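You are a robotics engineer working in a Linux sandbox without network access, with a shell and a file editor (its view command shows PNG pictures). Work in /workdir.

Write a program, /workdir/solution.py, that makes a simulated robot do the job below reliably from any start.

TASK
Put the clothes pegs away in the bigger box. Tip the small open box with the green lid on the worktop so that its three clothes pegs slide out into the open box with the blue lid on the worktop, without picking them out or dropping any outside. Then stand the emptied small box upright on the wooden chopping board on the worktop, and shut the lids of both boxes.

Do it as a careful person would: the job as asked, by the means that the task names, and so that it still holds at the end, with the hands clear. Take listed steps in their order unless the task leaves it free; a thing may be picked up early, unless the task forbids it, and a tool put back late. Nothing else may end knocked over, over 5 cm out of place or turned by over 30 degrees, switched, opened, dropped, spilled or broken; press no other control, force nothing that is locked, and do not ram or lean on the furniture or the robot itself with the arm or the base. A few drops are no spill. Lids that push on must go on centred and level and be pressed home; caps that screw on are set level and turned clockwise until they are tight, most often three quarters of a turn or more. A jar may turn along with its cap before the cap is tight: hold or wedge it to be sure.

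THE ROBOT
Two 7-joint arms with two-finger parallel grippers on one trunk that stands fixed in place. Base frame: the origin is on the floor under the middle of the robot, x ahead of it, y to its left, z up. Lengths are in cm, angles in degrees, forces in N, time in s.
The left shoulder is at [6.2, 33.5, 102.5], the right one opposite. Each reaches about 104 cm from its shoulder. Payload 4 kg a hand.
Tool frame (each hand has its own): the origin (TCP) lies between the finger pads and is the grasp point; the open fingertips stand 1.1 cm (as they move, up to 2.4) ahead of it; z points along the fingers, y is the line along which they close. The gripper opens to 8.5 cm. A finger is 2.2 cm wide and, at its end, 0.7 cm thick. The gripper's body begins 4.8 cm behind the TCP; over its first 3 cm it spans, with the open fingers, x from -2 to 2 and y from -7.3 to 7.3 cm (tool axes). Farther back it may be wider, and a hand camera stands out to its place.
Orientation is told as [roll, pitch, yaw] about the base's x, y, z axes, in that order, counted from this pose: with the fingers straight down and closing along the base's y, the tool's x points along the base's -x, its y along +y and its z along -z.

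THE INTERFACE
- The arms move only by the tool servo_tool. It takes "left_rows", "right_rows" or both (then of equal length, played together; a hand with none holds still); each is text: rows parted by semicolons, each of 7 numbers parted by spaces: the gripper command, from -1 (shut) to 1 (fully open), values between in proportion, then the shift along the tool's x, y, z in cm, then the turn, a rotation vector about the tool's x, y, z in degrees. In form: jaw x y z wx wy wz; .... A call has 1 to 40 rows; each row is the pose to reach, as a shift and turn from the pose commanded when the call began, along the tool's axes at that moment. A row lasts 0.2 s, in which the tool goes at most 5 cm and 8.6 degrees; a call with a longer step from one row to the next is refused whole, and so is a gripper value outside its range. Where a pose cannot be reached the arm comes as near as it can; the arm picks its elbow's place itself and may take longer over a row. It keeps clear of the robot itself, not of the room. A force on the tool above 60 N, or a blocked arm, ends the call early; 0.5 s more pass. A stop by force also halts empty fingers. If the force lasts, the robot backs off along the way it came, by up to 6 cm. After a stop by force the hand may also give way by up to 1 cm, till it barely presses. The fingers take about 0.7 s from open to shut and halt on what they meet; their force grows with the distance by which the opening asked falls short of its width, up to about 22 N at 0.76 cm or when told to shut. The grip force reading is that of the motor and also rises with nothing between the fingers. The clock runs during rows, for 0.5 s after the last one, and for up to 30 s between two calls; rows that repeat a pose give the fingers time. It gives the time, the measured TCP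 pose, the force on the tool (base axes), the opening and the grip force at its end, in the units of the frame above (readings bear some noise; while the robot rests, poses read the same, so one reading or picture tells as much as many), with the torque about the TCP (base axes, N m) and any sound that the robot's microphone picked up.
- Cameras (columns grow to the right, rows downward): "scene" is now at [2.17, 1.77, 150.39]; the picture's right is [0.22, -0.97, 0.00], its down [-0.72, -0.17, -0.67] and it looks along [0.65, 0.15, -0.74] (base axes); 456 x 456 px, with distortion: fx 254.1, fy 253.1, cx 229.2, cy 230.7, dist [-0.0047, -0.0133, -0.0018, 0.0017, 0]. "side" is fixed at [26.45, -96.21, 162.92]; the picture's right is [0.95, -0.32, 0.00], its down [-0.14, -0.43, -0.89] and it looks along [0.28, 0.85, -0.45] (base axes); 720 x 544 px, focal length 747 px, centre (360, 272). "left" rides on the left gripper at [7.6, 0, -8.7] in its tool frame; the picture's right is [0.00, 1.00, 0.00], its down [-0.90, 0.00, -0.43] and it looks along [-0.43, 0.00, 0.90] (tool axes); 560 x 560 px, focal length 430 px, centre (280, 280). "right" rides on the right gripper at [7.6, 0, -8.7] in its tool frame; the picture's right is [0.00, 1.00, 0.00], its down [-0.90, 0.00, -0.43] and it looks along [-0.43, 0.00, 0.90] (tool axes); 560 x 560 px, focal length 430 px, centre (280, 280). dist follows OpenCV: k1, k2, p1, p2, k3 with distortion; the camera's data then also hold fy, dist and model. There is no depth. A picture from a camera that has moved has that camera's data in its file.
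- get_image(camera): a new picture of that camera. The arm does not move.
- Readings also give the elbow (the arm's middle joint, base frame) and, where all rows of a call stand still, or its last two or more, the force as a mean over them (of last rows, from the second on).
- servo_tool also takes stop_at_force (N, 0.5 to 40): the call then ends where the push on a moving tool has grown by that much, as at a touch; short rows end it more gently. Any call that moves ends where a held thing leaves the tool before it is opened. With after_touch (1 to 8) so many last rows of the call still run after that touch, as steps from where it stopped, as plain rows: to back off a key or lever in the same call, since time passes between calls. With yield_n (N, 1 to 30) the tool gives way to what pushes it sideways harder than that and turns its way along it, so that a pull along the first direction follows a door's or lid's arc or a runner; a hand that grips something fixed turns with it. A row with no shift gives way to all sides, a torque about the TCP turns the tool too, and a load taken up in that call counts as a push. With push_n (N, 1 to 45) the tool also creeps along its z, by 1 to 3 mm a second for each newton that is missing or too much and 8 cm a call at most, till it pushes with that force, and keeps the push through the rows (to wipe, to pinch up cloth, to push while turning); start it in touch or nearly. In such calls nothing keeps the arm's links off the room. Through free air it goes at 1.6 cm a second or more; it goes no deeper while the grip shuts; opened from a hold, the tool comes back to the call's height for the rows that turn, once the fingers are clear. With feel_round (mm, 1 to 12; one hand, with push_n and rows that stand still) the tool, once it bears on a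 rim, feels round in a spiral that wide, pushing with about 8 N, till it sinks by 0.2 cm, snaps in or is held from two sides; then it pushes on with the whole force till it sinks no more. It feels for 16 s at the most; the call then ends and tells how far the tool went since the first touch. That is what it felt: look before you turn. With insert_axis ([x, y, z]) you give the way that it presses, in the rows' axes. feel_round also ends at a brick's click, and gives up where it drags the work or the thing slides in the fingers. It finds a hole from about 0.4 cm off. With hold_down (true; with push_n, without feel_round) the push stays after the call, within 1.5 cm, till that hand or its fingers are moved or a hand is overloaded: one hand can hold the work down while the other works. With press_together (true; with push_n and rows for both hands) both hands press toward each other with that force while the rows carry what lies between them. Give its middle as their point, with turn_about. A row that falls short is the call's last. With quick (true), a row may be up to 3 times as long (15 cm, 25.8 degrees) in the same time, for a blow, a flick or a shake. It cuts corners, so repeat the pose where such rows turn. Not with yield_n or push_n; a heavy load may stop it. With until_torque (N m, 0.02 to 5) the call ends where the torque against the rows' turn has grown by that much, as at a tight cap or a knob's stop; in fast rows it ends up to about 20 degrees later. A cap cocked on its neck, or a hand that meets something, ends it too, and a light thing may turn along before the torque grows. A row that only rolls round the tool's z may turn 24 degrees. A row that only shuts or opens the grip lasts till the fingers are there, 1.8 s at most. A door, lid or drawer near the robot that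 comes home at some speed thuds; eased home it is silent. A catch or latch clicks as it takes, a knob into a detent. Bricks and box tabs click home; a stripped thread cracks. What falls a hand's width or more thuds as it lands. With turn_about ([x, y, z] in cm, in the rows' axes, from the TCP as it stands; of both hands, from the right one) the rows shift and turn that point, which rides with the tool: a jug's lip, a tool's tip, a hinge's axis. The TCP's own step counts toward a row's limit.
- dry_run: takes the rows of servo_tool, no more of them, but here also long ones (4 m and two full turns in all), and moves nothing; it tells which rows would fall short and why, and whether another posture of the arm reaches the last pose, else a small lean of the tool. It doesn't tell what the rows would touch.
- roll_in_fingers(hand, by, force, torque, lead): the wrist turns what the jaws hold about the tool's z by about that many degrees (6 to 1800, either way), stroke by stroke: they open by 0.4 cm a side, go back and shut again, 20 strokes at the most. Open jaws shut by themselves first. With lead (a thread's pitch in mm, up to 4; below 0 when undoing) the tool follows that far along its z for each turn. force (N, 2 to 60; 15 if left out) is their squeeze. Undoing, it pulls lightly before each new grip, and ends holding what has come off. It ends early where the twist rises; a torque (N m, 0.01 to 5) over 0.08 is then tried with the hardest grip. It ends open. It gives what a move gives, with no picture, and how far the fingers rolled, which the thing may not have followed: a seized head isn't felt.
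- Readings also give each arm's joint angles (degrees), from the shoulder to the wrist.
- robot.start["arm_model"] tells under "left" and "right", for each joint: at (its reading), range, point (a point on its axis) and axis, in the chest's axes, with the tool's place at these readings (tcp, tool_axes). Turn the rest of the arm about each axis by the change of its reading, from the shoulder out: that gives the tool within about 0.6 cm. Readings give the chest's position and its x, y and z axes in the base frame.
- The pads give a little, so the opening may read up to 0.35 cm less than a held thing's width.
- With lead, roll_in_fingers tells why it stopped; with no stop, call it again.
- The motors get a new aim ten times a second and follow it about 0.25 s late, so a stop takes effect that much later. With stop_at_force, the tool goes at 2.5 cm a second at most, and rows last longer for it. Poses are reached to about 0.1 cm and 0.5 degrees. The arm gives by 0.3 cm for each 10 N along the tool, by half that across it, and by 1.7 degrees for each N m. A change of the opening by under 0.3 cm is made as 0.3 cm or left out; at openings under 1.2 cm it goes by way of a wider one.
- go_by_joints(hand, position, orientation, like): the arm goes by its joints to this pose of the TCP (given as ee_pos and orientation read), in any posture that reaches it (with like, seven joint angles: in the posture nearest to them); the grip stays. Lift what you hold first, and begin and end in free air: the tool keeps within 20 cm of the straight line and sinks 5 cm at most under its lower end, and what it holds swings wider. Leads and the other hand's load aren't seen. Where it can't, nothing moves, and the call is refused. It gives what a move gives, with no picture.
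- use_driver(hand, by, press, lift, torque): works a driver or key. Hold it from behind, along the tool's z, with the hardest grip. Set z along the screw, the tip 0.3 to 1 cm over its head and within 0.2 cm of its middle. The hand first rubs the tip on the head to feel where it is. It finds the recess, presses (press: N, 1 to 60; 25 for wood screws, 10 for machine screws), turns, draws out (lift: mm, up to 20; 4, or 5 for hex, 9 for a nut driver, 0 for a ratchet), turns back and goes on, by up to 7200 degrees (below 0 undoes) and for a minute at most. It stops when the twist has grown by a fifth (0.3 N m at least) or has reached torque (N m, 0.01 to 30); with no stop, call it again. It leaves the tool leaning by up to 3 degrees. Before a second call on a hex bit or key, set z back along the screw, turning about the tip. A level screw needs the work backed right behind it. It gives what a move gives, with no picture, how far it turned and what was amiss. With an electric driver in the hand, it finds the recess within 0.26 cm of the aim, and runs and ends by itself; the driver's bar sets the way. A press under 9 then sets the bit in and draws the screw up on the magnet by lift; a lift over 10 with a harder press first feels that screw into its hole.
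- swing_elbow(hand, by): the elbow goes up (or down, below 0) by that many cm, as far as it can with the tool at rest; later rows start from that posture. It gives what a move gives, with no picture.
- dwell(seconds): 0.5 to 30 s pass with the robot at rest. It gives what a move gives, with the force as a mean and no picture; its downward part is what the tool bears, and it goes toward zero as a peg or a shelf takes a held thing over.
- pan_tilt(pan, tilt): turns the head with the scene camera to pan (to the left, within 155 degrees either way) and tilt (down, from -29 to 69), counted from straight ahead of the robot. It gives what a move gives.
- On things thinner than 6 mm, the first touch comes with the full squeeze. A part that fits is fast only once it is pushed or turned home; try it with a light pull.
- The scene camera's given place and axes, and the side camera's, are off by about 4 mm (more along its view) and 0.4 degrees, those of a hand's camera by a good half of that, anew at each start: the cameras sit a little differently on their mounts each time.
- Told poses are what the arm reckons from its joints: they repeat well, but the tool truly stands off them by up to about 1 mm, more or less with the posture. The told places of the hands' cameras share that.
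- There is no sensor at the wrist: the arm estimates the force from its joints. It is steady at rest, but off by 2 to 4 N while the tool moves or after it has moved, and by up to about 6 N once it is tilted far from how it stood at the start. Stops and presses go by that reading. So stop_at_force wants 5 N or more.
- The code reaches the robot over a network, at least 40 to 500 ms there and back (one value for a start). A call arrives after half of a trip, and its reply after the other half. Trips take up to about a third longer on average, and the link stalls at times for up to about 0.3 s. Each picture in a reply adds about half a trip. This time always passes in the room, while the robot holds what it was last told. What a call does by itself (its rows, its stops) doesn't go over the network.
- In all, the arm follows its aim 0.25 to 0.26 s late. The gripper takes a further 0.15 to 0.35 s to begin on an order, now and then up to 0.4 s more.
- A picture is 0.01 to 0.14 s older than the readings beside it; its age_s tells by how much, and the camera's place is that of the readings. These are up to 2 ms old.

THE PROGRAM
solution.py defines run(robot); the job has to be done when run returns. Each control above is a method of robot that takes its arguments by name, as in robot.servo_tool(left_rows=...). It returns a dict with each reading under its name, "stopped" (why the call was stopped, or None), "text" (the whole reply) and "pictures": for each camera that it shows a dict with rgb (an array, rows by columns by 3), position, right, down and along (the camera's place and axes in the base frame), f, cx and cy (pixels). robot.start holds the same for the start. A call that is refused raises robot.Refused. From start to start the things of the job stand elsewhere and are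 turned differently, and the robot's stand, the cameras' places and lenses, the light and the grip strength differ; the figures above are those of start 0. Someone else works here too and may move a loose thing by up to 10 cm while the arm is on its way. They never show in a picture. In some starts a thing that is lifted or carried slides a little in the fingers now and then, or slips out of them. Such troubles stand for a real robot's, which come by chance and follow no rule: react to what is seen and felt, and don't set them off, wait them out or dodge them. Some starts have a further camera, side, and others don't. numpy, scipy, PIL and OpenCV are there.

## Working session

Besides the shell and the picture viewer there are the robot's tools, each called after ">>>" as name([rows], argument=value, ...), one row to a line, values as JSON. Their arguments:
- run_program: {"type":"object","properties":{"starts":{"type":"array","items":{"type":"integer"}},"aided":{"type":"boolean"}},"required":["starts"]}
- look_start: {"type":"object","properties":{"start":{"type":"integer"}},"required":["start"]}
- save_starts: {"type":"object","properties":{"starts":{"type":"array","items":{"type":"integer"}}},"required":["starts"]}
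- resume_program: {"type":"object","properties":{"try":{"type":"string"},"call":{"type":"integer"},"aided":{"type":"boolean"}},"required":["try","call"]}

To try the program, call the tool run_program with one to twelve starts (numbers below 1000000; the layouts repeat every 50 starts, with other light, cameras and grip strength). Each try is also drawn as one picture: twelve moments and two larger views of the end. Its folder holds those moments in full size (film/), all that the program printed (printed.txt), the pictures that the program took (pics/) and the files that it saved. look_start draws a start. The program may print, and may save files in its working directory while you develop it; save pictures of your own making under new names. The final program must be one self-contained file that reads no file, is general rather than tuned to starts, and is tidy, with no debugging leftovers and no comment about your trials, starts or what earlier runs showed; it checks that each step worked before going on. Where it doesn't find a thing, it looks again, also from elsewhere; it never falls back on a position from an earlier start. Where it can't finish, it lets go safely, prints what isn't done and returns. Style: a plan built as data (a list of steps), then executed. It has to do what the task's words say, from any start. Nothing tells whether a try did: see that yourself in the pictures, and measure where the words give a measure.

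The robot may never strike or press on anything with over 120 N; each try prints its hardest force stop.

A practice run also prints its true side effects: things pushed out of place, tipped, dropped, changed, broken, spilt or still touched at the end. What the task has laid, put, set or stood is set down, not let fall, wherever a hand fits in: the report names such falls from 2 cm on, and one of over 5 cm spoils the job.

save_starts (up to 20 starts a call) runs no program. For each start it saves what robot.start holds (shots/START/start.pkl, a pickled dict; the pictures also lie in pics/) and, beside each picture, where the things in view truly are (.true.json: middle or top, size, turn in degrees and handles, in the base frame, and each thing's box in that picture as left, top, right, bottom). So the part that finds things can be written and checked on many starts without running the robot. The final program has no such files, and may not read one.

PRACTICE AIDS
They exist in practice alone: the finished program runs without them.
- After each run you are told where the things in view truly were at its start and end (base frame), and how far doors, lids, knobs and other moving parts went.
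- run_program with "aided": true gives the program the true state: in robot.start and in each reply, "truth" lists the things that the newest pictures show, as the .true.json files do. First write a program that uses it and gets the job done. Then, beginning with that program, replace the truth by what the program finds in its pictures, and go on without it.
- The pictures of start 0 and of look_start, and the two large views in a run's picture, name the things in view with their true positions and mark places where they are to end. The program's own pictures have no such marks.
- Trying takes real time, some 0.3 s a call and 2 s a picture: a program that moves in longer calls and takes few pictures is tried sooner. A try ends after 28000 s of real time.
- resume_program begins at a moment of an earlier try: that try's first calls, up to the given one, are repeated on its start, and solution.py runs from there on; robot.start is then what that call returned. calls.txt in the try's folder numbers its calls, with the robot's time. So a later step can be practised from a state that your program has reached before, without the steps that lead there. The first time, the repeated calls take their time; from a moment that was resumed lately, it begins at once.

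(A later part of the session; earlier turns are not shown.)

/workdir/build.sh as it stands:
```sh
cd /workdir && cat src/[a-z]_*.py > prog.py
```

```bash
cd /workdir; sh build.sh; cp prog.py solution.py; python3 -m py_compile solution.py && wc -l solution.py; awk 'length>120' solution.py | wc -l; grep -n -i -E "truth|start[0-9 ]|debug|trial|TODO|open\(|pickle|json" solution.py | grep -v "trial[,\.\)= ]\|trials" | head -30; grep -n -B1 -A3 "^# -----" solution.py | head -70; tail -45 solution.py
```

```text
1695 solution.py
0
395:            return np.r_[np.sign(error) * np.sqrt(np.log1p(error ** 2)), trial]
760:            start = self.joints
763:                joints = start + (goal - start) * hop / count
811:    return [start @ shift(x, 0, z) @ tool for x, z in END_APPROACH]
1224:        hand, start = self.hand(arm), arm.joints
1387:        start = shift(z=-too_high if arm.width > BOX_WIDTHS[0] and too_high > 0.3 else 0) @ arm.pose
1388:        ahead = turn('z', heading(start @ POINT_AHEAD))
1389:        high, low = (shift(*place(ahead, (x, 0, z))) @ start for x, z in END_APPROACH[:2])
1410:            _, above, start = self.close_in(arm, 'small', way.poses[:3], (0, 1))
31-
32:# ---------------------------------------------------------------- geometry
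33-
34-def shift(x=0.0, y=0.0, z=0.0):
35-    pose = np.eye(4)
--
115-
116:# ---------------------------------------------------------------- the things of the job
117-
118-@dataclass(frozen=True)
119-class Box:
--
168-
169:# ---------------------------------------------------------------- seeing
170-
171-class View:
172-    """A picture with its camera, and how much each pixel looks like each thing.
--
498-
499:# ---------------------------------------------------------------- shapes and the room
500-
501-POINT_AHEAD = np.array([[0, 0, 1, 0], [0, -1, 0, 0], [1, 0, 0, 0], [0, 0, 0, 1]], float)
502-POINT_DOWN = np.diag([-1.0, 1.0, -1.0, 1.0])
--
618-
619:# ---------------------------------------------------------------- the arms
620-
621-class Arm:
622-    """One arm: its kinematics, its readings and the calls that move it."""
--
771-
772:# ---------------------------------------------------------------- ways of doing each thing
773-
774-LIP = np.array([0.0, -SMALL_BOX.width / 2, SMALL_BOX.height])   # the middle of the rim across from the hinge
775-POUR_ROLLS = (0, 30, 55, 75, 90, 100, 110, 120, 130)
--
1026-
1027:# ---------------------------------------------------------------- the job
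1028-
1029-# Places to look at when a thing is not seen: how far in from the worktop's edge, y, and the hand's yaw.
1030-LOOKOUTS = ((10, -28, -40), (32, -20, 20), (14, 0, 40), (20, 35, 20), (10, -28, 30))
--
1653-
1654:# ---------------------------------------------------------------- the plan
1655-
1656-@dataclass(frozen=True)
1657-class Step:
        self.finished = self.stood and len(self.shut) == 2


# ---------------------------------------------------------------- the plan

@dataclass(frozen=True)
class Step:
    text: str
    action: object
    done: object
    tries: int


PLAN = [
    Step('find the boxes and the board', Job.survey, lambda job: job.surveyed, 5),
    Step('take the small box', Job.take, lambda job: job.stood or job.holder is not None, 12),
    Step('tip the pegs into the lunch box', Job.pour, lambda job: job.emptied, 8),
    Step('stand the small box on the board', Job.stand, lambda job: job.stood, 6),
    Step('see that the pegs lie in the lunch box', Job.see_pegs, lambda job: job.pegs_seen, 2),
    Step('shut the small box', Job.shut_small, lambda job: 'small' in job.shut, 6),
    Step('shut the lunch box', Job.shut_lunch, lambda job: 'lunch' in job.shut, 6),
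    Step('take the hands away and check', Job.finish, lambda job: job.finished, 3),
]


def run(robot):
    """Always do the first step of the plan that is not done, until all are or one has no tries left."""
    job = Job(robot)
    tries = {step: step.tries for step in PLAN}
    while undone := [step for step in PLAN if not step.done(job)]:
        step = undone[0]
        if not tries[step]:
            try:
                job.stand_back()
            except (Setback, robot.Refused) as trouble:
                print(f'while letting go: {trouble}')
            print('Not done: ' + '; '.join(step.text for step in undone) + '.')
            return
        tries[step] -= 1
        try:
            step.action(job)
        except (Setback, robot.Refused) as trouble:
            print(f'{step.text}: {trouble}')
            job.lids_touched.update(('small', 'lunch'))
    print('The pegs are in the lunch box, the small box stands on the board and both lids are shut.')
```

```bash
cd /workdir; cmp prog.py solution.py && echo same; wc -l solution.py; python3 -m py_compile solution.py && echo ok
```

```text
same
1695 solution.py
ok
```

>>> run_program(starts=[40,41,42,43,44,45,46,47,48,49])

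```text
start 40: the program ran to its end; ended at 267 s after 173 calls; force stops 0; side effects: none; picture: runs/037_start40/film.png
truly, at the start (base frame, cm): snack box middle [52.0, 0.0, 94.2], turned 0.0 degrees; lunch box middle [57.7, -29.5, 95.0], turned -108.0 degrees; clothes peg middle [52.0, 2.0, 92.9], turned 0.0 degrees; clothes peg middle [52.0, 0.0, 92.9], turned 0.0 degrees; clothes peg middle [52.0, -2.0, 92.9], turned 0.0 degrees; bamboo chopping board middle [51.7, 31.0, 92.6], turned -76.0 degrees; snack box lid middle [52.0, 5.9, 100.4], turned to 115.0 degrees (shut 0.0, open 115.0); lunch box lid middle [66.0, -32.2, 103.7], turned to 115.0 degrees (shut 0.0, open 115.0); clothes peg jaw middle [52.0, 2.0, 93.8], turned to -0.0 degrees (shut 0.0, open 13.0); clothes peg jaw middle [52.0, 0.0, 93.8], turned to -0.0 degrees (shut 0.0, open 13.0); clothes peg jaw middle [52.0, -2.0, 93.8], turned to -0.0 degrees (shut 0.0, open 13.0); sticky note middle [63.9, -3.5, 150.5], turned -90.0 degrees
truly, at the end (base frame, cm): snack box middle [51.4, 31.2, 95.5], turned 43.0 degrees; lunch box middle [57.2, -29.3, 95.0], turned -108.0 degrees; clothes peg middle [58.7, -31.3, 93.5], turned -23.0 degrees; bamboo chopping board middle [51.7, 31.0, 92.6], turned -76.0 degrees; snack box lid middle [51.5, 31.1, 98.1], turned to -0.0 degrees (shut 0.0, open 115.0); lunch box lid middle [57.1, -29.2, 98.3], turned to -0.0 degrees (shut 0.0, open 115.0); clothes peg jaw middle [58.7, -31.3, 92.6], turned to -0.0 degrees (shut 0.0, open 13.0); sticky note middle [63.9, -3.5, 150.5], turned -90.0 degrees
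truly, parts that move: snack box lid turns from 0 (shut) to 115 (open) degrees: 115 at the start, -0 to 115 on the way, -0 at the end; lunch box lid turns from 0 (shut) to 115 (open) degrees: 115 at the start, -0 to 115 on the way, -0 at the end; clothes peg jaw turns from 0 (shut) to 13 (open) degrees: -0 at the start, -0 to -0 on the way, -0 at the end; clothes peg jaw turns from 0 (shut) to 13 (open) degrees: -0 at the start, -0 to -0 on the way, -0 at the end; clothes peg jaw turns from 0 (shut) to 13 (open) degrees: -0 at the start, -0 to -0 on the way, -0 at the end; front right hob knob turns from 0 (shut) to 240 (open) degrees: -0 at the start, -0 to -0 on the way, -0 at the end; bowl cupboard drawer slides from 0 (shut) to 410 (open) mm: 0 at the start, 0 to 0 on the way, 0 at the end; food box cupboard drawer slides from 0 (shut) to 410 (open) mm: 0 at the start, 0 to 0 on the way, 0 at the end
The pegs are in the lunch box, the small box stands on the board and both lids are shut.

start 41: the program ran to its end; ended at 317 s after 201 calls; force stops 0; side effects: none; picture: runs/037_start41/film.png
truly, at the start (base frame, cm): snack box middle [57.0, -5.0, 94.2], turned 0.0 degrees; lunch box middle [59.3, -24.8, 95.0], turned 153.0 degrees; clothes peg middle [57.0, -3.0, 92.9], turned 0.0 degrees; clothes peg middle [57.0, -5.0, 92.9], turned 0.0 degrees; clothes peg middle [57.0, -7.0, 92.9], turned 0.0 degrees; bamboo chopping board middle [57.9, 22.5, 92.6], turned 177.0 degrees; snack box lid middle [57.0, 0.9, 100.4], turned to 115.0 degrees (shut 0.0, open 115.0); lunch box lid middle [55.3, -32.6, 103.7], turned to 115.0 degrees (shut 0.0, open 115.0); clothes peg jaw middle [57.0, -3.0, 93.8], turned to -0.0 degrees (shut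 0.0, open 13.0); clothes peg jaw middle [57.0, -5.0, 93.8], turned to -0.0 degrees (shut 0.0, open 13.0); clothes peg jaw middle [57.0, -7.0, 93.8], turned to -0.0 degrees (shut 0.0, open 13.0); sticky note middle [68.9, -8.5, 150.5], turned -90.0 degrees
truly, at the end (base frame, cm): snack box middle [57.5, 23.1, 95.5], turned -135.0 degrees; lunch box middle [59.4, -24.7, 95.0], turned 153.0 degrees; clothes peg middle [60.0, -19.9, 92.9], turned 146.0 degrees; clothes peg middle [58.4, -22.0, 93.5], turned 144.0 degrees; clothes peg middle [57.9, -23.3, 92.9], turned 144.0 degrees; bamboo chopping board middle [57.9, 22.5, 92.6], turned 177.0 degrees; snack box lid middle [57.4, 23.3, 98.1], turned to -0.0 degrees (shut 0.0, open 115.0); lunch box lid middle [59.4, -24.6, 98.3], turned to -0.0 degrees (shut 0.0, open 115.0); red checked tea towel middle [65.8, -68.2, 136.2], its own corners [[65.0, -63.6, 121.7], [64.4, -72.2, 120.7], [66.2, -73.0, 121.2], [65.8, -64.2, 120.5]], 6% lying open; sticky note middle [68.9, -8.5, 150.5], turned -90.0 degrees
truly, parts that move: snack box lid turns from 0 (shut) to 115 (open) degrees: 115 at the start, -0 to 115 on the way, -0 at the end; lunch box lid turns from 0 (shut) to 115 (open) degrees: 115 at the start, -0 to 115 on the way, -0 at the end; clothes peg jaw turns from 0 (shut) to 13 (open) degrees: -0 at the start, -0 to -0 on the way, -0 at the end; clothes peg jaw turns from 0 (shut) to 13 (open) degrees: -0 at the start, -0 to -0 on the way, -0 at the end; clothes peg jaw turns from 0 (shut) to 13 (open) degrees: -0 at the start, -0 to -0 on the way, -0 at the end; food box cupboard drawer slides from 0 (shut) to 410 (open) mm: 0 at the start, 0 to 0 on the way, 0 at the end; bowl cupboard drawer slides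 from 0 (shut) to 410 (open) mm: 0 at the start, 0 to 0 on the way, 0 at the end; clothes peg jaw turns from 0 (shut) to 13 (open) degrees: -0 at the start, -0 to -0 on the way, -0 at the end
The pegs are in the lunch box, the small box stands on the board and both lids are shut.

start 42: the program ran to its end; ended at 310 s after 202 calls; force stops 0; side effects: none; picture: runs/037_start42/film.png
truly, at the start (base frame, cm): snack box middle [52.0, 0.0, 94.2], turned 0.0 degrees; lunch box middle [45.9, -30.2, 95.0], turned 147.0 degrees; clothes peg middle [52.0, 2.0, 92.9], turned 0.0 degrees; clothes peg middle [52.0, 0.0, 92.9], turned 0.0 degrees; clothes peg middle [52.0, -2.0, 92.9], turned 0.0 degrees; bamboo chopping board middle [55.5, 37.1, 92.6], turned -169.0 degrees; snack box lid middle [52.0, 5.9, 100.4], turned to 115.0 degrees (shut 0.0, open 115.0); lunch box lid middle [41.2, -37.5, 103.7], turned to 115.0 degrees (shut 0.0, open 115.0); clothes peg jaw middle [52.0, 2.0, 93.8], turned to -0.0 degrees (shut 0.0, open 13.0); clothes peg jaw middle [52.0, 0.0, 93.8], turned to -0.0 degrees (shut 0.0, open 13.0); clothes peg jaw middle [52.0, -2.0, 93.8], turned to -0.0 degrees (shut 0.0, open 13.0); sticky note middle [63.9, -3.5, 150.5], turned -90.0 degrees
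truly, at the end (base frame, cm): snack box middle [56.0, 36.4, 95.5], turned -121.0 degrees; lunch box middle [46.0, -30.2, 95.0], turned 147.0 degrees; bamboo chopping board middle [55.5, 37.1, 92.6], turned -169.0 degrees; snack box lid middle [55.9, 36.5, 98.1], turned to -0.0 degrees (shut 0.0, open 115.0); lunch box lid middle [46.0, -30.0, 98.3], turned to -0.0 degrees (shut 0.0, open 115.0); red checked tea towel middle [60.8, -63.2, 136.2], its own corners [[60.0, -58.6, 121.7], [59.4, -67.2, 120.7], [61.2, -68.0, 121.2], [60.8, -59.2, 120.5]], 6% lying open; sticky note middle [63.9, -3.5, 150.5], turned -90.0 degrees
truly, parts that move: snack box lid turns from 0 (shut) to 115 (open) degrees: 115 at the start, -0 to 115 on the way, -0 at the end; lunch box lid turns from 0 (shut) to 115 (open) degrees: 115 at the start, -0 to 115 on the way, -0 at the end; clothes peg jaw turns from 0 (shut) to 13 (open) degrees: -0 at the start, -0 to -0 on the way, -0 at the end; clothes peg jaw turns from 0 (shut) to 13 (open) degrees: -0 at the start, -0 to -0 on the way, -0 at the end; clothes peg jaw turns from 0 (shut) to 13 (open) degrees: -0 at the start, -0 to -0 on the way, -0 at the end; food box cupboard drawer slides from 0 (shut) to 410 (open) mm: 0 at the start, 0 to 0 on the way, 0 at the end; bowl cupboard drawer slides from 0 (shut) to 410 (open) mm: 0 at the start, 0 to 0 on the way, 0 at the end; clothes peg jaw turns from 0 (shut) to 13 (open) degrees: -0 at the start, -0 to -0 on the way, -0 at the end
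The pegs are in the lunch box, the small box stands on the board and both lids are shut.

start 43: the program ran to its end; ended at 222 s after 164 calls; force stops 0; side effects: none; picture: runs/037_start43/film.png
truly, at the start (base frame, cm): snack box middle [52.0, 5.0, 94.2], turned 0.0 degrees; lunch box middle [54.6, -26.0, 95.0], turned 177.0 degrees; clothes peg middle [52.0, 7.0, 92.9], turned 0.0 degrees; clothes peg middle [52.0, 5.0, 92.9], turned 0.0 degrees; clothes peg middle [52.0, 3.0, 92.9], turned 0.0 degrees; bamboo chopping board middle [58.5, 47.3, 92.6], turned 177.0 degrees; snack box lid middle [52.0, 10.9, 100.4], turned to 115.0 degrees (shut 0.0, open 115.0); lunch box lid middle [54.1, -34.7, 103.7], turned to 115.0 degrees (shut 0.0, open 115.0); clothes peg jaw middle [52.0, 7.0, 93.8], turned to -0.0 degrees (shut 0.0, open 13.0); clothes peg jaw middle [52.0, 5.0, 93.8], turned to -0.0 degrees (shut 0.0, open 13.0); clothes peg jaw middle [52.0, 3.0, 93.8], turned to -0.0 degrees (shut 0.0, open 13.0); sticky note middle [64.0, 1.5, 150.5], turned -90.0 degrees
truly, at the end (base frame, cm): snack box middle [58.4, 47.0, 95.5], turned 32.0 degrees; lunch box middle [54.6, -26.0, 95.0], turned 177.0 degrees; clothes peg middle [47.3, -27.0, 92.9], turned -89.0 degrees; clothes peg middle [50.2, -25.3, 92.9], turned -83.0 degrees; clothes peg middle [51.9, -25.2, 93.8], turned -19.0 degrees; bamboo chopping board middle [58.5, 47.3, 92.6], turned 177.0 degrees; snack box lid middle [58.5, 46.9, 98.1], turned to -0.0 degrees (shut 0.0, open 115.0); lunch box lid middle [54.6, -25.8, 98.3], turned to -0.0 degrees (shut 0.0, open 115.0); red checked tea towel middle [60.8, -58.2, 136.2], its own corners [[60.0, -53.6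, 121.7], [59.4, -62.2, 120.7], [61.2, -63.0, 121.2], [60.8, -54.2, 120.5]], 6% lying open; clothes peg jaw middle [48.2, -27.0, 92.9], turned to -0.0 degrees (shut 0.0, open 13.0); clothes peg jaw middle [51.0, -25.2, 92.9], turned to -0.0 degrees (shut 0.0, open 13.0)
truly, parts that move: snack box lid turns from 0 (shut) to 115 (open) degrees: 115 at the start, -0 to 115 on the way, -0 at the end; lunch box lid turns from 0 (shut) to 115 (open) degrees: 115 at the start, -0 to 115 on the way, -0 at the end; clothes peg jaw turns from 0 (shut) to 13 (open) degrees: -0 at the start, -0 to -0 on the way, -0 at the end; clothes peg jaw turns from 0 (shut) to 13 (open) degrees: -0 at the start, -0 to -0 on the way, -0 at the end; clothes peg jaw turns from 0 (shut) to 13 (open) degrees: -0 at the start, -0 to -0 on the way, -0 at the end; glass cupboard door turns from 0 (shut) to 100 (open) degrees: 0 at the start, 0 to 0 on the way, 0 at the end; bowl cupboard drawer slides from 0 (shut) to 410 (open) mm: 0 at the start, 0 to 0 on the way, 0 at the end; food box cupboard drawer slides from 0 (shut) to 410 (open) mm: 0 at the start, 0 to 0 on the way, 0 at the end
The pegs are in the lunch box, the small box stands on the board and both lids are shut.

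start 44: the program ran to its end; ended at 264 s after 183 calls; force stops 0; side effects: none; picture: runs/037_start44/film.png
truly, at the start (base frame, cm): snack box middle [52.0, 0.0, 94.2], turned 0.0 degrees; lunch box middle [53.9, -37.1, 95.1], turned 24.0 degrees; clothes peg middle [52.0, 2.0, 92.9], turned 0.0 degrees; clothes peg middle [52.0, 0.0, 92.9], turned 0.0 degrees; clothes peg middle [52.0, -2.0, 92.9], turned 0.0 degrees; bamboo chopping board middle [51.0, 38.6, 92.6], turned -78.0 degrees; snack box lid middle [52.0, 5.9, 100.4], turned to 115.0 degrees (shut 0.0, open 115.0); lunch box lid middle [50.2, -29.0, 103.7], turned to 115.0 degrees (shut 0.0, open 115.0); clothes peg jaw middle [52.0, 2.0, 93.8], turned to -0.0 degrees (shut 0.0, open 13.0); clothes peg jaw middle [52.0, 0.0, 93.8], turned to -0.0 degrees (shut 0.0, open 13.0); clothes peg jaw middle [52.0, -2.0, 93.8], turned to -0.0 degrees (shut 0.0, open 13.0); sticky note middle [63.9, -3.5, 150.5], turned -90.0 degrees
truly, at the end (base frame, cm): snack box middle [51.9, 41.3, 95.5], turned 31.0 degrees; lunch box middle [53.9, -37.1, 95.1], turned 24.0 degrees; clothes peg middle [55.2, -41.5, 93.6], turned 28.0 degrees; clothes peg middle [54.3, -40.5, 93.6], turned 30.0 degrees; clothes peg middle [52.4, -37.4, 93.0], turned 34.0 degrees; bamboo chopping board middle [51.0, 38.6, 92.6], turned -78.0 degrees; snack box lid middle [52.0, 41.1, 98.1], turned to -0.0 degrees (shut 0.0, open 115.0); lunch box lid middle [54.0, -37.2, 98.4], turned to -0.0 degrees (shut 0.0, open 115.0); red checked tea towel middle [60.8, -63.2, 136.2], its own corners [[60.0, -58.6, 121.7], [59.4, -67.2, 120.7], [61.2, -68.0, 121.2], [60.8, -59.2, 120.5]], 6% lying open;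 clothes peg jaw middle [52.8, -38.1, 93.0], turned to -0.0 degrees (shut 0.0, open 13.0); clothes peg jaw middle [54.3, -40.5, 92.8], turned to -0.0 degrees (shut 0.0, open 13.0); clothes peg jaw middle [55.2, -41.5, 92.8], turned to -0.0 degrees (shut 0.0, open 13.0); sticky note middle [63.9, -3.5, 150.5], turned -90.0 degrees
truly, parts that move: snack box lid turns from 0 (shut) to 115 (open) degrees: 115 at the start, -0 to 115 on the way, -0 at the end; lunch box lid turns from 0 (shut) to 115 (open) degrees: 115 at the start, -0 to 115 on the way, -0 at the end; clothes peg jaw turns from 0 (shut) to 13 (open) degrees: -0 at the start, -0 to -0 on the way, -0 at the end; clothes peg jaw turns from 0 (shut) to 13 (open) degrees: -0 at the start, -0 to -0 on the way, -0 at the end; clothes peg jaw turns from 0 (shut) to 13 (open) degrees: -0 at the start, -0 to -0 on the way, -0 at the end; food box cupboard drawer slides from 0 (shut) to 410 (open) mm: 0 at the start, 0 to 0 on the way, 0 at the end; bowl cupboard drawer slides from 0 (shut) to 410 (open) mm: 0 at the start, 0 to 0 on the way, 0 at the end; clothes peg jaw turns from 0 (shut) to 13 (open) degrees: -0 at the start, -0 to -0 on the way, -0 at the end
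The pegs are in the lunch box, the small box stands on the board and both lids are shut.

start 45: the program ran to its end; ended at 291 s after 185 calls; force stops 0; side effects: none; picture: runs/037_start45/film.png
truly, at the start (base frame, cm): snack box middle [52.0, 5.0, 94.2], turned 0.0 degrees; lunch box middle [44.6, -13.0, 95.0], turned 0.0 degrees; clothes peg middle [52.0, 7.0, 92.9], turned 0.0 degrees; clothes peg middle [52.0, 5.0, 92.9], turned 0.0 degrees; clothes peg middle [52.0, 3.0, 92.9], turned 0.0 degrees; bamboo chopping board middle [50.6, 42.1, 92.6], turned 84.0 degrees; snack box lid middle [52.0, 10.9, 100.4], turned to 115.0 degrees (shut 0.0, open 115.0); lunch box lid middle [44.5, -4.3, 103.7], turned to 115.0 degrees (shut 0.0, open 115.0); clothes peg jaw middle [52.0, 3.0, 93.8], turned to -0.0 degrees (shut 0.0, open 13.0); clothes peg jaw middle [52.0, 5.0, 93.8], turned to -0.0 degrees (shut 0.0, open 13.0); clothes peg jaw middle [52.0, 7.0, 93.8], turned to -0.0 degrees (shut 0.0, open 13.0); sticky note middle [64.0, 1.5, 150.5], turned -90.0 degrees
truly, at the end (base frame, cm): snack box middle [50.4, 42.3, 95.5], turned 60.0 degrees; lunch box middle [44.6, -13.1, 95.0], turned 1.0 degrees; clothes peg middle [49.3, -11.5, 93.5], turned 102.0 degrees; clothes peg middle [48.2, -12.0, 93.5], turned 102.0 degrees; clothes peg middle [47.0, -11.9, 93.5], turned 101.0 degrees; bamboo chopping board middle [50.6, 42.1, 92.6], turned 84.0 degrees; snack box lid middle [50.5, 42.2, 98.1], turned to -0.0 degrees (shut 0.0, open 115.0); lunch box lid middle [44.6, -13.3, 98.3], turned to -0.0 degrees (shut 0.0, open 115.0)
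truly, parts that move: snack box lid turns from 0 (shut) to 115 (open) degrees: 115 at the start, -0 to 115 on the way, -0 at the end; lunch box lid turns from 0 (shut) to 115 (open) degrees: 115 at the start, -0 to 115 on the way, -0 at the end; clothes peg jaw turns from 0 (shut) to 13 (open) degrees: -0 at the start, -0 to -0 on the way, -0 at the end; clothes peg jaw turns from 0 (shut) to 13 (open) degrees: -0 at the start, -0 to -0 on the way, -0 at the end; clothes peg jaw turns from 0 (shut) to 13 (open) degrees: -0 at the start, -0 to -0 on the way, -0 at the end; food box cupboard drawer slides from 0 (shut) to 410 (open) mm: 0 at the start, 0 to 0 on the way, 0 at the end; lid turns from 0 (shut) to 82 (open) degrees: -0 at the start, -0 to -0 on the way, -0 at the end; switch turns from 0 (shut) to 14 (open) degrees: 0 at the start, 0 to 0 on the way, 0 at the end
take the small box: it found no way there; nothing moved
The pegs are in the lunch box, the small box stands on the board and both lids are shut.

start 46: the program ran to its end; ended at 285 s after 199 calls; force stops 0; side effects: none; picture: runs/037_start46/film.png
truly, at the start (base frame, cm): snack box middle [52.0, 0.0, 94.2], turned 0.0 degrees; lunch box middle [77.2, -15.9, 95.0], turned 90.0 degrees; clothes peg middle [52.0, 2.0, 92.9], turned 0.0 degrees; clothes peg middle [52.0, 0.0, 92.9], turned 0.0 degrees; clothes peg middle [52.0, -2.0, 92.9], turned 0.0 degrees; bamboo chopping board middle [57.0, 34.3, 92.6], turned -59.0 degrees; snack box lid middle [52.0, 5.9, 100.4], turned to 115.0 degrees (shut 0.0, open 115.0); lunch box lid middle [68.5, -15.9, 103.7], turned to 115.0 degrees (shut 0.0, open 115.0); clothes peg jaw middle [52.0, 2.0, 93.8], turned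 to -0.0 degrees (shut 0.0, open 13.0); clothes peg jaw middle [52.0, 0.0, 93.8], turned to -0.0 degrees (shut 0.0, open 13.0); clothes peg jaw middle [52.0, -2.0, 93.8], turned to -0.0 degrees (shut 0.0, open 13.0); sticky note middle [63.9, -3.5, 150.5], turned -90.0 degrees
truly, at the end (base frame, cm): snack box middle [57.6, 33.6, 95.5], turned 44.0 degrees; lunch box middle [77.3, -15.9, 95.0], turned 90.0 degrees; clothes peg middle [72.7, -19.9, 92.9], turned -82.0 degrees; clothes peg middle [74.1, -16.7, 92.9], turned -82.0 degrees; bamboo chopping board middle [57.0, 34.3, 92.6], turned -59.0 degrees; snack box lid middle [57.7, 33.5, 98.1], turned to -0.0 degrees (shut 0.0, open 115.0); lunch box lid middle [77.4, -15.9, 98.3], turned to -0.0 degrees (shut 0.0, open 115.0); red checked tea towel middle [60.8, -63.2, 136.2], its own corners [[60.0, -58.6, 121.7], [59.4, -67.2, 120.7], [61.2, -68.0, 121.2], [60.8, -59.2, 120.5]], 6% lying open; sticky note middle [63.9, -3.5, 150.5], turned -90.0 degrees
truly, parts that move: snack box lid turns from 0 (shut) to 115 (open) degrees: 115 at the start, -0 to 115 on the way, -0 at the end; lunch box lid turns from 0 (shut) to 115 (open) degrees: 115 at the start, -0 to 115 on the way, -0 at the end; clothes peg jaw turns from 0 (shut) to 13 (open) degrees: -0 at the start, -0 to -0 on the way, -0 at the end; clothes peg jaw turns from 0 (shut) to 13 (open) degrees: -0 at the start, -0 to -0 on the way, -0 at the end; clothes peg jaw turns from 0 (shut) to 13 (open) degrees: -0 at the start, -0 to -0 on the way, -0 at the end; lid turns from 0 (shut) to 82 (open) degrees: -0 at the start, -0 to -0 on the way, -0 at the end; switch turns from 0 (shut) to 14 (open) degrees: 0 at the start, 0 to 0 on the way, 0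 at the end; bowl cupboard drawer slides from 0 (shut) to 410 (open) mm: 0 at the start, 0 to 0 on the way, 0 at the end
The pegs are in the lunch box, the small box stands on the board and both lids are shut.

start 47: the program ran to its end; ended at 306 s after 171 calls; force stops 0; side effects: none; picture: runs/037_start47/film.png
truly, at the start (base frame, cm): snack box middle [52.0, 5.0, 94.2], turned 0.0 degrees; lunch box middle [45.4, -32.2, 95.0], turned -163.0 degrees; clothes peg middle [52.0, 7.0, 92.9], turned 0.0 degrees; clothes peg middle [52.0, 5.0, 92.9], turned 0.0 degrees; clothes peg middle [52.0, 3.0, 92.9], turned 0.0 degrees; bamboo chopping board middle [52.6, 34.2, 92.6], turned 177.0 degrees; snack box lid middle [52.0, 10.9, 100.4], turned to 115.0 degrees (shut 0.0, open 115.0); lunch box lid middle [47.9, -40.5, 103.7], turned to 115.0 degrees (shut 0.0, open 115.0); clothes peg jaw middle [52.0, 7.0, 93.8], turned to -0.0 degrees (shut 0.0, open 13.0); clothes peg jaw middle [52.0, 5.0, 93.8], turned to -0.0 degrees (shut 0.0, open 13.0); clothes peg jaw middle [52.0, 3.0, 93.8], turned to -0.0 degrees (shut 0.0, open 13.0); sticky note middle [63.9, 1.5, 150.5], turned -90.0 degrees
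truly, at the end (base frame, cm): snack box middle [52.3, 33.8, 95.5], turned 31.0 degrees; lunch box middle [45.4, -32.2, 95.0], turned -163.0 degrees; clothes peg middle [45.9, -33.1, 93.5], turned -65.0 degrees; clothes peg middle [47.3, -32.6, 93.5], turned -68.0 degrees; clothes peg middle [48.3, -32.1, 93.5], turned -67.0 degrees; bamboo chopping board middle [52.6, 34.2, 92.6], turned 177.0 degrees; snack box lid middle [52.4, 33.7, 98.1], turned to -0.0 degrees (shut 0.0, open 115.0); lunch box lid middle [45.3, -32.0, 98.3], turned to -0.0 degrees (shut 0.0, open 115.0); red checked tea towel middle [60.8, -58.2, 136.2], its own corners [[60.0, -53.6, 121.7], [59.4, -62.2, 120.7], [61.2, -63.0, 121.2], [60.8, -54.2, 120.5]], 6% lying open; clothes peg jaw middle [45.9, -33.1, 92.6], turned to -0.0 degrees (shut 0.0, open 13.0)
truly, parts that move: snack box lid turns from 0 (shut) to 115 (open) degrees: 115 at the start, -0 to 115 on the way, -0 at the end; lunch box lid turns from 0 (shut) to 115 (open) degrees: 115 at the start, -0 to 115 on the way, -0 at the end; clothes peg jaw turns from 0 (shut) to 13 (open) degrees: -0 at the start, -0 to -0 on the way, -0 at the end; clothes peg jaw turns from 0 (shut) to 13 (open) degrees: -0 at the start, -0 to -0 on the way, -0 at the end; clothes peg jaw turns from 0 (shut) to 13 (open) degrees: -0 at the start, -0 to -0 on the way, -0 at the end; food box cupboard drawer slides from 0 (shut) to 410 (open) mm: 0 at the start, 0 to 0 on the way, 0 at the end; bowl cupboard drawer slides from 0 (shut) to 410 (open) mm: 0 at the start, 0 to 0 on the way, 0 at the end; clothes peg jaw turns from 0 (shut) to 13 (open) degrees: -0 at the start, -0 to -0 on the way, -0 at the end
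The pegs are in the lunch box, the small box stands on the board and both lids are shut.

start 48: the program ran to its end; ended at 316 s after 202 calls; force stops 0; side effects: none; picture: runs/037_start48/film.png
truly, at the start (base frame, cm): snack box middle [57.0, 0.0, 94.2], turned 0.0 degrees; lunch box middle [53.4, -16.1, 95.0], turned 134.0 degrees; clothes peg middle [57.0, 2.0, 92.9], turned 0.0 degrees; clothes peg middle [57.0, 0.0, 92.9], turned 0.0 degrees; clothes peg middle [57.0, -2.0, 92.9], turned 0.0 degrees; bamboo chopping board middle [63.7, 40.7, 92.6], turned 176.0 degrees; snack box lid middle [57.0, 5.9, 100.4], turned to 115.0 degrees (shut 0.0, open 115.0); lunch box lid middle [47.2, -22.2, 103.7], turned to 115.0 degrees (shut 0.0, open 115.0); clothes peg jaw middle [57.0, 2.0, 93.8], turned to -0.0 degrees (shut 0.0, open 13.0); clothes peg jaw middle [57.0, 0.0, 93.8], turned to -0.0 degrees (shut 0.0, open 13.0); clothes peg jaw middle [57.0, -2.0, 93.8], turned to -0.0 degrees (shut 0.0, open 13.0); sticky note middle [69.0, -3.5, 150.5], turned -90.0 degrees
truly, at the end (base frame, cm): snack box middle [63.4, 40.1, 95.5], turned 134.0 degrees; lunch box middle [53.5, -16.0, 95.0], turned 134.0 degrees; clothes peg middle [57.6, -13.2, 93.5], turned 134.0 degrees; bamboo chopping board middle [63.7, 40.7, 92.6], turned 176.0 degrees; snack box lid middle [63.5, 40.2, 98.1], turned to -0.0 degrees (shut 0.0, open 115.0); lunch box lid middle [53.6, -15.9, 98.3], turned to -0.0 degrees (shut 0.0, open 115.0)
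truly, parts that move: snack box lid turns from 0 (shut) to 115 (open) degrees: 115 at the start, -0 to 115 on the way, -0 at the end; lunch box lid turns from 0 (shut) to 115 (open) degrees: 115 at the start, -0 to 115 on the way, -0 at the end; clothes peg jaw turns from 0 (shut) to 13 (open) degrees: -0 at the start, -0 to -0 on the way, -0 at the end; clothes peg jaw turns from 0 (shut) to 13 (open) degrees: -0 at the start, -0 to -0 on the way, -0 at the end; clothes peg jaw turns from 0 (shut) to 13 (open) degrees: -0 at the start, -0 to -0 on the way, -0 at the end; bowl cupboard drawer slides from 0 (shut) to 410 (open) mm: 0 at the start, 0 to 0 on the way, 0 at the end; food box cupboard drawer slides from 0 (shut) to 410 (open) mm: 0 at the start, 0 to 0 on the way, 0 at the end; clothes peg jaw turns from 0 (shut) to 13 (open) degrees: -0 at the start, -0 to -0 on the way, -0 at the end
The pegs are in the lunch box, the small box stands on the board and both lids are shut.

start 49: the program ran to its end; ended at 257 s after 189 calls; force stops 0; side effects: none; picture: runs/037_start49/film.png
truly, at the start (base frame, cm): snack box middle [57.0, 0.0, 94.2], turned 0.0 degrees; lunch box middle [60.4, -32.1, 95.0], turned 179.0 degrees; clothes peg middle [57.0, 2.0, 92.9], turned 0.0 degrees; clothes peg middle [57.0, 0.0, 92.9], turned 0.0 degrees; clothes peg middle [57.0, -2.0, 92.9], turned 0.0 degrees; bamboo chopping board middle [57.2, 31.8, 92.6], turned 70.0 degrees; snack box lid middle [57.0, 5.9, 100.4], turned to 115.0 degrees (shut 0.0, open 115.0); lunch box lid middle [60.2, -40.8, 103.7], turned to 115.0 degrees (shut 0.0, open 115.0); clothes peg jaw middle [57.0, 2.0, 93.8], turned to -0.0 degrees (shut 0.0, open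 13.0); clothes peg jaw middle [57.0, 0.0, 93.8], turned to -0.0 degrees (shut 0.0, open 13.0); clothes peg jaw middle [57.0, -2.0, 93.8], turned to -0.0 degrees (shut 0.0, open 13.0); sticky note middle [68.9, -3.5, 150.5], turned -90.0 degrees
truly, at the end (base frame, cm): snack box middle [56.4, 31.5, 95.5], turned 45.0 degrees; lunch box middle [60.4, -32.1, 95.0], turned 179.0 degrees; clothes peg middle [56.0, -31.0, 92.9], turned -111.0 degrees; clothes peg middle [60.1, -30.9, 93.5], turned -91.0 degrees; clothes peg middle [62.1, -30.6, 93.5], turned -91.0 degrees; bamboo chopping board middle [57.2, 31.8, 92.6], turned 70.0 degrees; snack box lid middle [56.5, 31.4, 98.1], turned to -0.0 degrees (shut 0.0, open 115.0); lunch box lid middle [60.4, -31.9, 98.3], turned to -0.0 degrees (shut 0.0, open 115.0); red checked tea towel middle [65.8, -63.2, 136.2], its own corners [[65.0, -58.6, 121.7], [64.4, -67.2, 120.7], [66.2, -68.0, 121.2], [65.8, -59.2, 120.5]], 6% lying open; clothes peg jaw middle [56.7, -31.3, 92.9], turned to -0.0 degrees (shut 0.0, open 13.0); clothes peg jaw middle [60.1, -30.9, 92.6], turned to -0.0 degrees (shut 0.0, open 13.0)
truly, parts that move: snack box lid turns from 0 (shut) to 115 (open) degrees: 115 at the start, -0 to 115 on the way, -0 at the end; lunch box lid turns from 0 (shut) to 115 (open) degrees: 115 at the start, -0 to 115 on the way, -0 at the end; clothes peg jaw turns from 0 (shut) to 13 (open) degrees: -0 at the start, -0 to -0 on the way, -0 at the end; clothes peg jaw turns from 0 (shut) to 13 (open) degrees: -0 at the start, -0 to -0 on the way, -0 at the end; clothes peg jaw turns from 0 (shut) to 13 (open) degrees: -0 at the start, -0 to -0 on the way, -0 at the end; clothes peg jaw turns from 0 (shut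) to 13 (open) degrees: -0 at the start, -0 to -0 on the way, -0 at the end; lid turns from 0 (shut) to 82 (open) degrees: -0 at the start, -0 to -0 on the way, -0 at the end; switch turns from 0 (shut) to 14 (open) degrees: 0 at the start, 0 to 0 on the way, 0 at the end
The pegs are in the lunch box, the small box stands on the board and both lids are shut.
```

```bash
cd /workdir/runs; for s in 40 42 46 48; do echo == $s; ls 037_start$s/pics | grep png | tr '\n' ' '; echo; ls 037_start$s/film; done; for s in 40 41 42 43 44 45 46 47 48 49; do echo == $s; cat 037_start$s/printed.txt; done; head -5 037_start40/calls.txt; cat ../mont.py
```

```text
== 40
000_left.png 000_right.png 000_scene.png 000_side.png 007_scene.png 008_right.png 009_left.png 010_side.png 018_scene.png 019_right.png 020_left.png 021_side.png 023_scene.png 024_right.png 025_left.png 026_side.png 030_left.png 031_left.png 035_scene.png 036_right.png 037_left.png 038_side.png 039_left.png 041_scene.png 042_right.png 043_left.png 044_side.png 045_left.png 047_scene.png 048_right.png 049_left.png 050_side.png 051_left.png 056_left.png 057_scene.png 058_right.png 059_left.png 060_side.png 061_left.png 064_scene.png 065_right.png 066_left.png 067_side.png 068_left.png 075_scene.png 076_right.png 077_left.png 078_side.png 080_scene.png 081_right.png 082_left.png 083_side.png 101_scene.png 102_right.png 103_left.png 104_side.png 106_scene.png 107_right.png 108_left.png 109_side.png 121_scene.png 122_right.png 123_left.png 124_side.png 129_scene.png 130_right.png 131_left.png 132_side.png 134_scene.png 135_right.png 136_left.png 137_side.png 139_scene.png 140_right.png 141_left.png 142_side.png 148_scene.png 149_right.png 150_left.png 151_side.png 152_scene.png 153_right.png 154_left.png 155_side.png 164_scene.png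 165_right.png 166_left.png 167_side.png 169_scene.png 170_right.png 171_left.png 172_side.png 174_scene.png 175_right.png 176_left.png 177_side.png 187_scene.png 188_right.png 189_left.png 190_side.png 191_scene.png 192_right.png 193_left.png 194_side.png 
00_0s.png
01_34s.png
02_53s.png
03_69s.png
04_90s.png
05_104s.png
06_138s.png
07_166s.png
08_187s.png
09_213s.png
10_250s.png
11_267s.png
== 42
000_left.png 000_right.png 000_scene.png 000_side.png 009_scene.png 010_right.png 011_left.png 012_side.png 021_scene.png 022_right.png 023_left.png 024_side.png 026_scene.png 027_right.png 028_left.png 029_side.png 040_scene.png 041_right.png 042_left.png 043_side.png 060_scene.png 061_right.png 062_left.png 063_side.png 065_scene.png 066_right.png 067_left.png 068_side.png 072_left.png 073_left.png 077_scene.png 078_right.png 079_left.png 080_side.png 081_left.png 083_scene.png 084_right.png 085_left.png 086_side.png 087_left.png 089_scene.png 090_right.png 091_left.png 092_side.png 093_left.png 097_left.png 098_scene.png 099_right.png 100_left.png 101_side.png 102_left.png 105_scene.png 106_right.png 107_left.png 108_side.png 109_left.png 115_scene.png 116_right.png 117_left.png 118_side.png 120_scene.png 121_right.png 122_left.png 123_side.png 137_scene.png 138_right.png 139_left.png 140_side.png 142_scene.png 143_right.png 144_left.png 145_side.png 159_scene.png 160_right.png 161_left.png 162_side.png 166_scene.png 167_right.png 168_left.png 169_side.png 171_scene.png 172_right.png 173_left.png 174_side.png 176_scene.png 177_right.png 178_left.png 179_side.png 184_scene.png 185_right.png 186_left.png 187_side.png 188_scene.png 189_right.png 190_left.png 191_side.png 196_scene.png 197_right.png 198_left.png 199_side.png 201_scene.png 202_right.png 203_left.png 204_side.png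 206_scene.png 207_right.png 208_left.png 209_side.png 217_scene.png 218_right.png 219_left.png 220_side.png 221_scene.png 222_right.png 223_left.png 224_side.png 
00_0s.png
01_33s.png
02_64s.png
03_86s.png
04_100s.png
05_121s.png
06_162s.png
07_187s.png
08_219s.png
09_246s.png
10_299s.png
11_310s.png
== 46
000_left.png 000_right.png 000_scene.png 000_side.png 009_scene.png 010_right.png 011_left.png 012_side.png 024_scene.png 025_right.png 026_left.png 027_side.png 029_scene.png 030_right.png 031_left.png 032_side.png 036_left.png 037_left.png 047_scene.png 048_right.png 049_left.png 050_side.png 051_left.png 056_scene.png 057_right.png 058_left.png 059_side.png 060_left.png 063_scene.png 064_right.png 065_left.png 066_side.png 067_left.png 079_left.png 080_scene.png 081_right.png 082_left.png 083_side.png 084_left.png 093_scene.png 094_right.png 095_left.png 096_side.png 097_left.png 103_scene.png 104_right.png 105_left.png 106_side.png 108_scene.png 109_right.png 110_left.png 111_side.png 120_scene.png 121_right.png 122_left.png 123_side.png 133_scene.png 134_right.png 135_left.png 136_side.png 138_scene.png 139_right.png 140_left.png 141_side.png 153_scene.png 154_right.png 155_left.png 156_side.png 161_scene.png 162_right.png 163_left.png 164_side.png 166_scene.png 167_right.png 168_left.png 169_side.png 171_scene.png 172_right.png 173_left.png 174_side.png 181_scene.png 182_right.png 183_left.png 184_side.png 185_scene.png 186_right.png 187_left.png 188_side.png 194_scene.png 195_right.png 196_left.png 197_side.png 199_scene.png 200_right.png 201_left.png 202_side.png 204_scene.png 205_right.png 206_left.png 207_side.png 216_scene.png 217_right.png 218_left.png 219_side.png 220_scene.png 221_right.png 222_left.png 223_side.png 
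00_0s.png
01_33s.png
02_64s.png
03_78s.png
04_100s.png
05_125s.png
06_157s.png
07_180s.png
08_206s.png
09_231s.png
10_272s.png
11_285s.png
== 48
000_left.png 000_right.png 000_scene.png 000_side.png 009_scene.png 010_right.png 011_left.png 012_side.png 021_scene.png 022_right.png 023_left.png 024_side.png 026_scene.png 027_right.png 028_left.png 029_side.png 040_scene.png 041_right.png 042_left.png 043_side.png 055_scene.png 056_right.png 057_left.png 058_side.png 060_scene.png 061_right.png 062_left.png 063_side.png 067_left.png 068_left.png 076_scene.png 077_right.png 078_left.png 079_side.png 080_left.png 085_scene.png 086_right.png 087_left.png 088_side.png 089_left.png 092_scene.png 093_right.png 094_left.png 095_side.png 096_left.png 104_left.png 105_scene.png 106_right.png 107_left.png 108_side.png 109_left.png 118_scene.png 119_right.png 120_left.png 121_side.png 122_left.png 128_scene.png 129_right.png 130_left.png 131_side.png 133_scene.png 134_right.png 135_left.png 136_side.png 140_scene.png 141_right.png 142_left.png 143_side.png 145_scene.png 146_right.png 147_left.png 148_side.png 157_scene.png 158_right.png 159_left.png 160_side.png 166_scene.png 167_right.png 168_left.png 169_side.png 171_scene.png 172_right.png 173_left.png 174_side.png 176_scene.png 177_right.png 178_left.png 179_side.png 186_scene.png 187_right.png 188_left.png 189_side.png 190_scene.png 191_right.png 192_left.png 193_side.png 197_scene.png 198_right.png 199_left.png 200_side.png 202_scene.png 203_right.png 204_left.png 205_side.png 207_scene.png 208_right.png 209_left.png 210_side.png 217_scene.png 218_right.png 219_left.png 220_side.png 221_scene.png 222_right.png 223_left.png 224_side.png 
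00_0s.png
01_39s.png
02_70s.png
03_94s.png
04_113s.png
05_133s.png
06_169s.png
07_194s.png
08_231s.png
09_259s.png
10_304s.png
11_316s.png
== 40
The pegs are in the lunch box, the small box stands on the board and both lids are shut.
== 41
The pegs are in the lunch box, the small box stands on the board and both lids are shut.
== 42
The pegs are in the lunch box, the small box stands on the board and both lids are shut.
== 43
The pegs are in the lunch box, the small box stands on the board and both lids are shut.
== 44
The pegs are in the lunch box, the small box stands on the board and both lids are shut.
== 45
take the small box: it found no way there; nothing moved
The pegs are in the lunch box, the small box stands on the board and both lids are shut.
== 46
The pegs are in the lunch box, the small box stands on the board and both lids are shut.
== 47
The pegs are in the lunch box, the small box stands on the board and both lids are shut.
== 48
The pegs are in the lunch box, the small box stands on the board and both lids are shut.
== 49
The pegs are in the lunch box, the small box stands on the board and both lids are shut.
1 2.1 s go_by_joints
2 4.7 s go_by_joints
3 6.7 s go_by_joints
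4 9.1 s go_by_joints
5 11.3 s go_by_joints
import sys,cv2,numpy as np,os
def mont(files,out,cols=4,w=456,labels=None):
    ims=[]
    for i,f in enumerate(files):
        im=cv2.imread(f) if isinstance(f,str) else f
        if im is None: im=np.zeros((w,w,3),np.uint8)
        im=cv2.resize(im,(w,int(im.shape[0]*w/im.shape[1])),interpolation=cv2.INTER_AREA if im.shape[1]>w else cv2.INTER_CUBIC)
        cv2.putText(im,labels[i] if labels else str(i),(4,16),0,0.5,(0,255,255),1)
        ims.append(im)
    h=max(i.shape[0] for i in ims)
    ims=[np.pad(i,((0,h-i.shape[0]),(0,0),(0,0))) for i in ims]
    while len(ims)%cols: ims.append(np.zeros_like(ims[0]))
    cv2.imwrite(out,np.vstack([np.hstack(ims[i:i+cols]) for i in range(0,len(ims),cols)]))
if __name__=='__main__':
    mont([f'shots/{s}/pics/000_scene.png' for s in range(12)],'mine/m1.png')
    mont([f'shots/{s}/pics/000_scene.png' for s in range(12,20)],'mine/m2.png',labels=[str(s) for s in range(12,20)])
```

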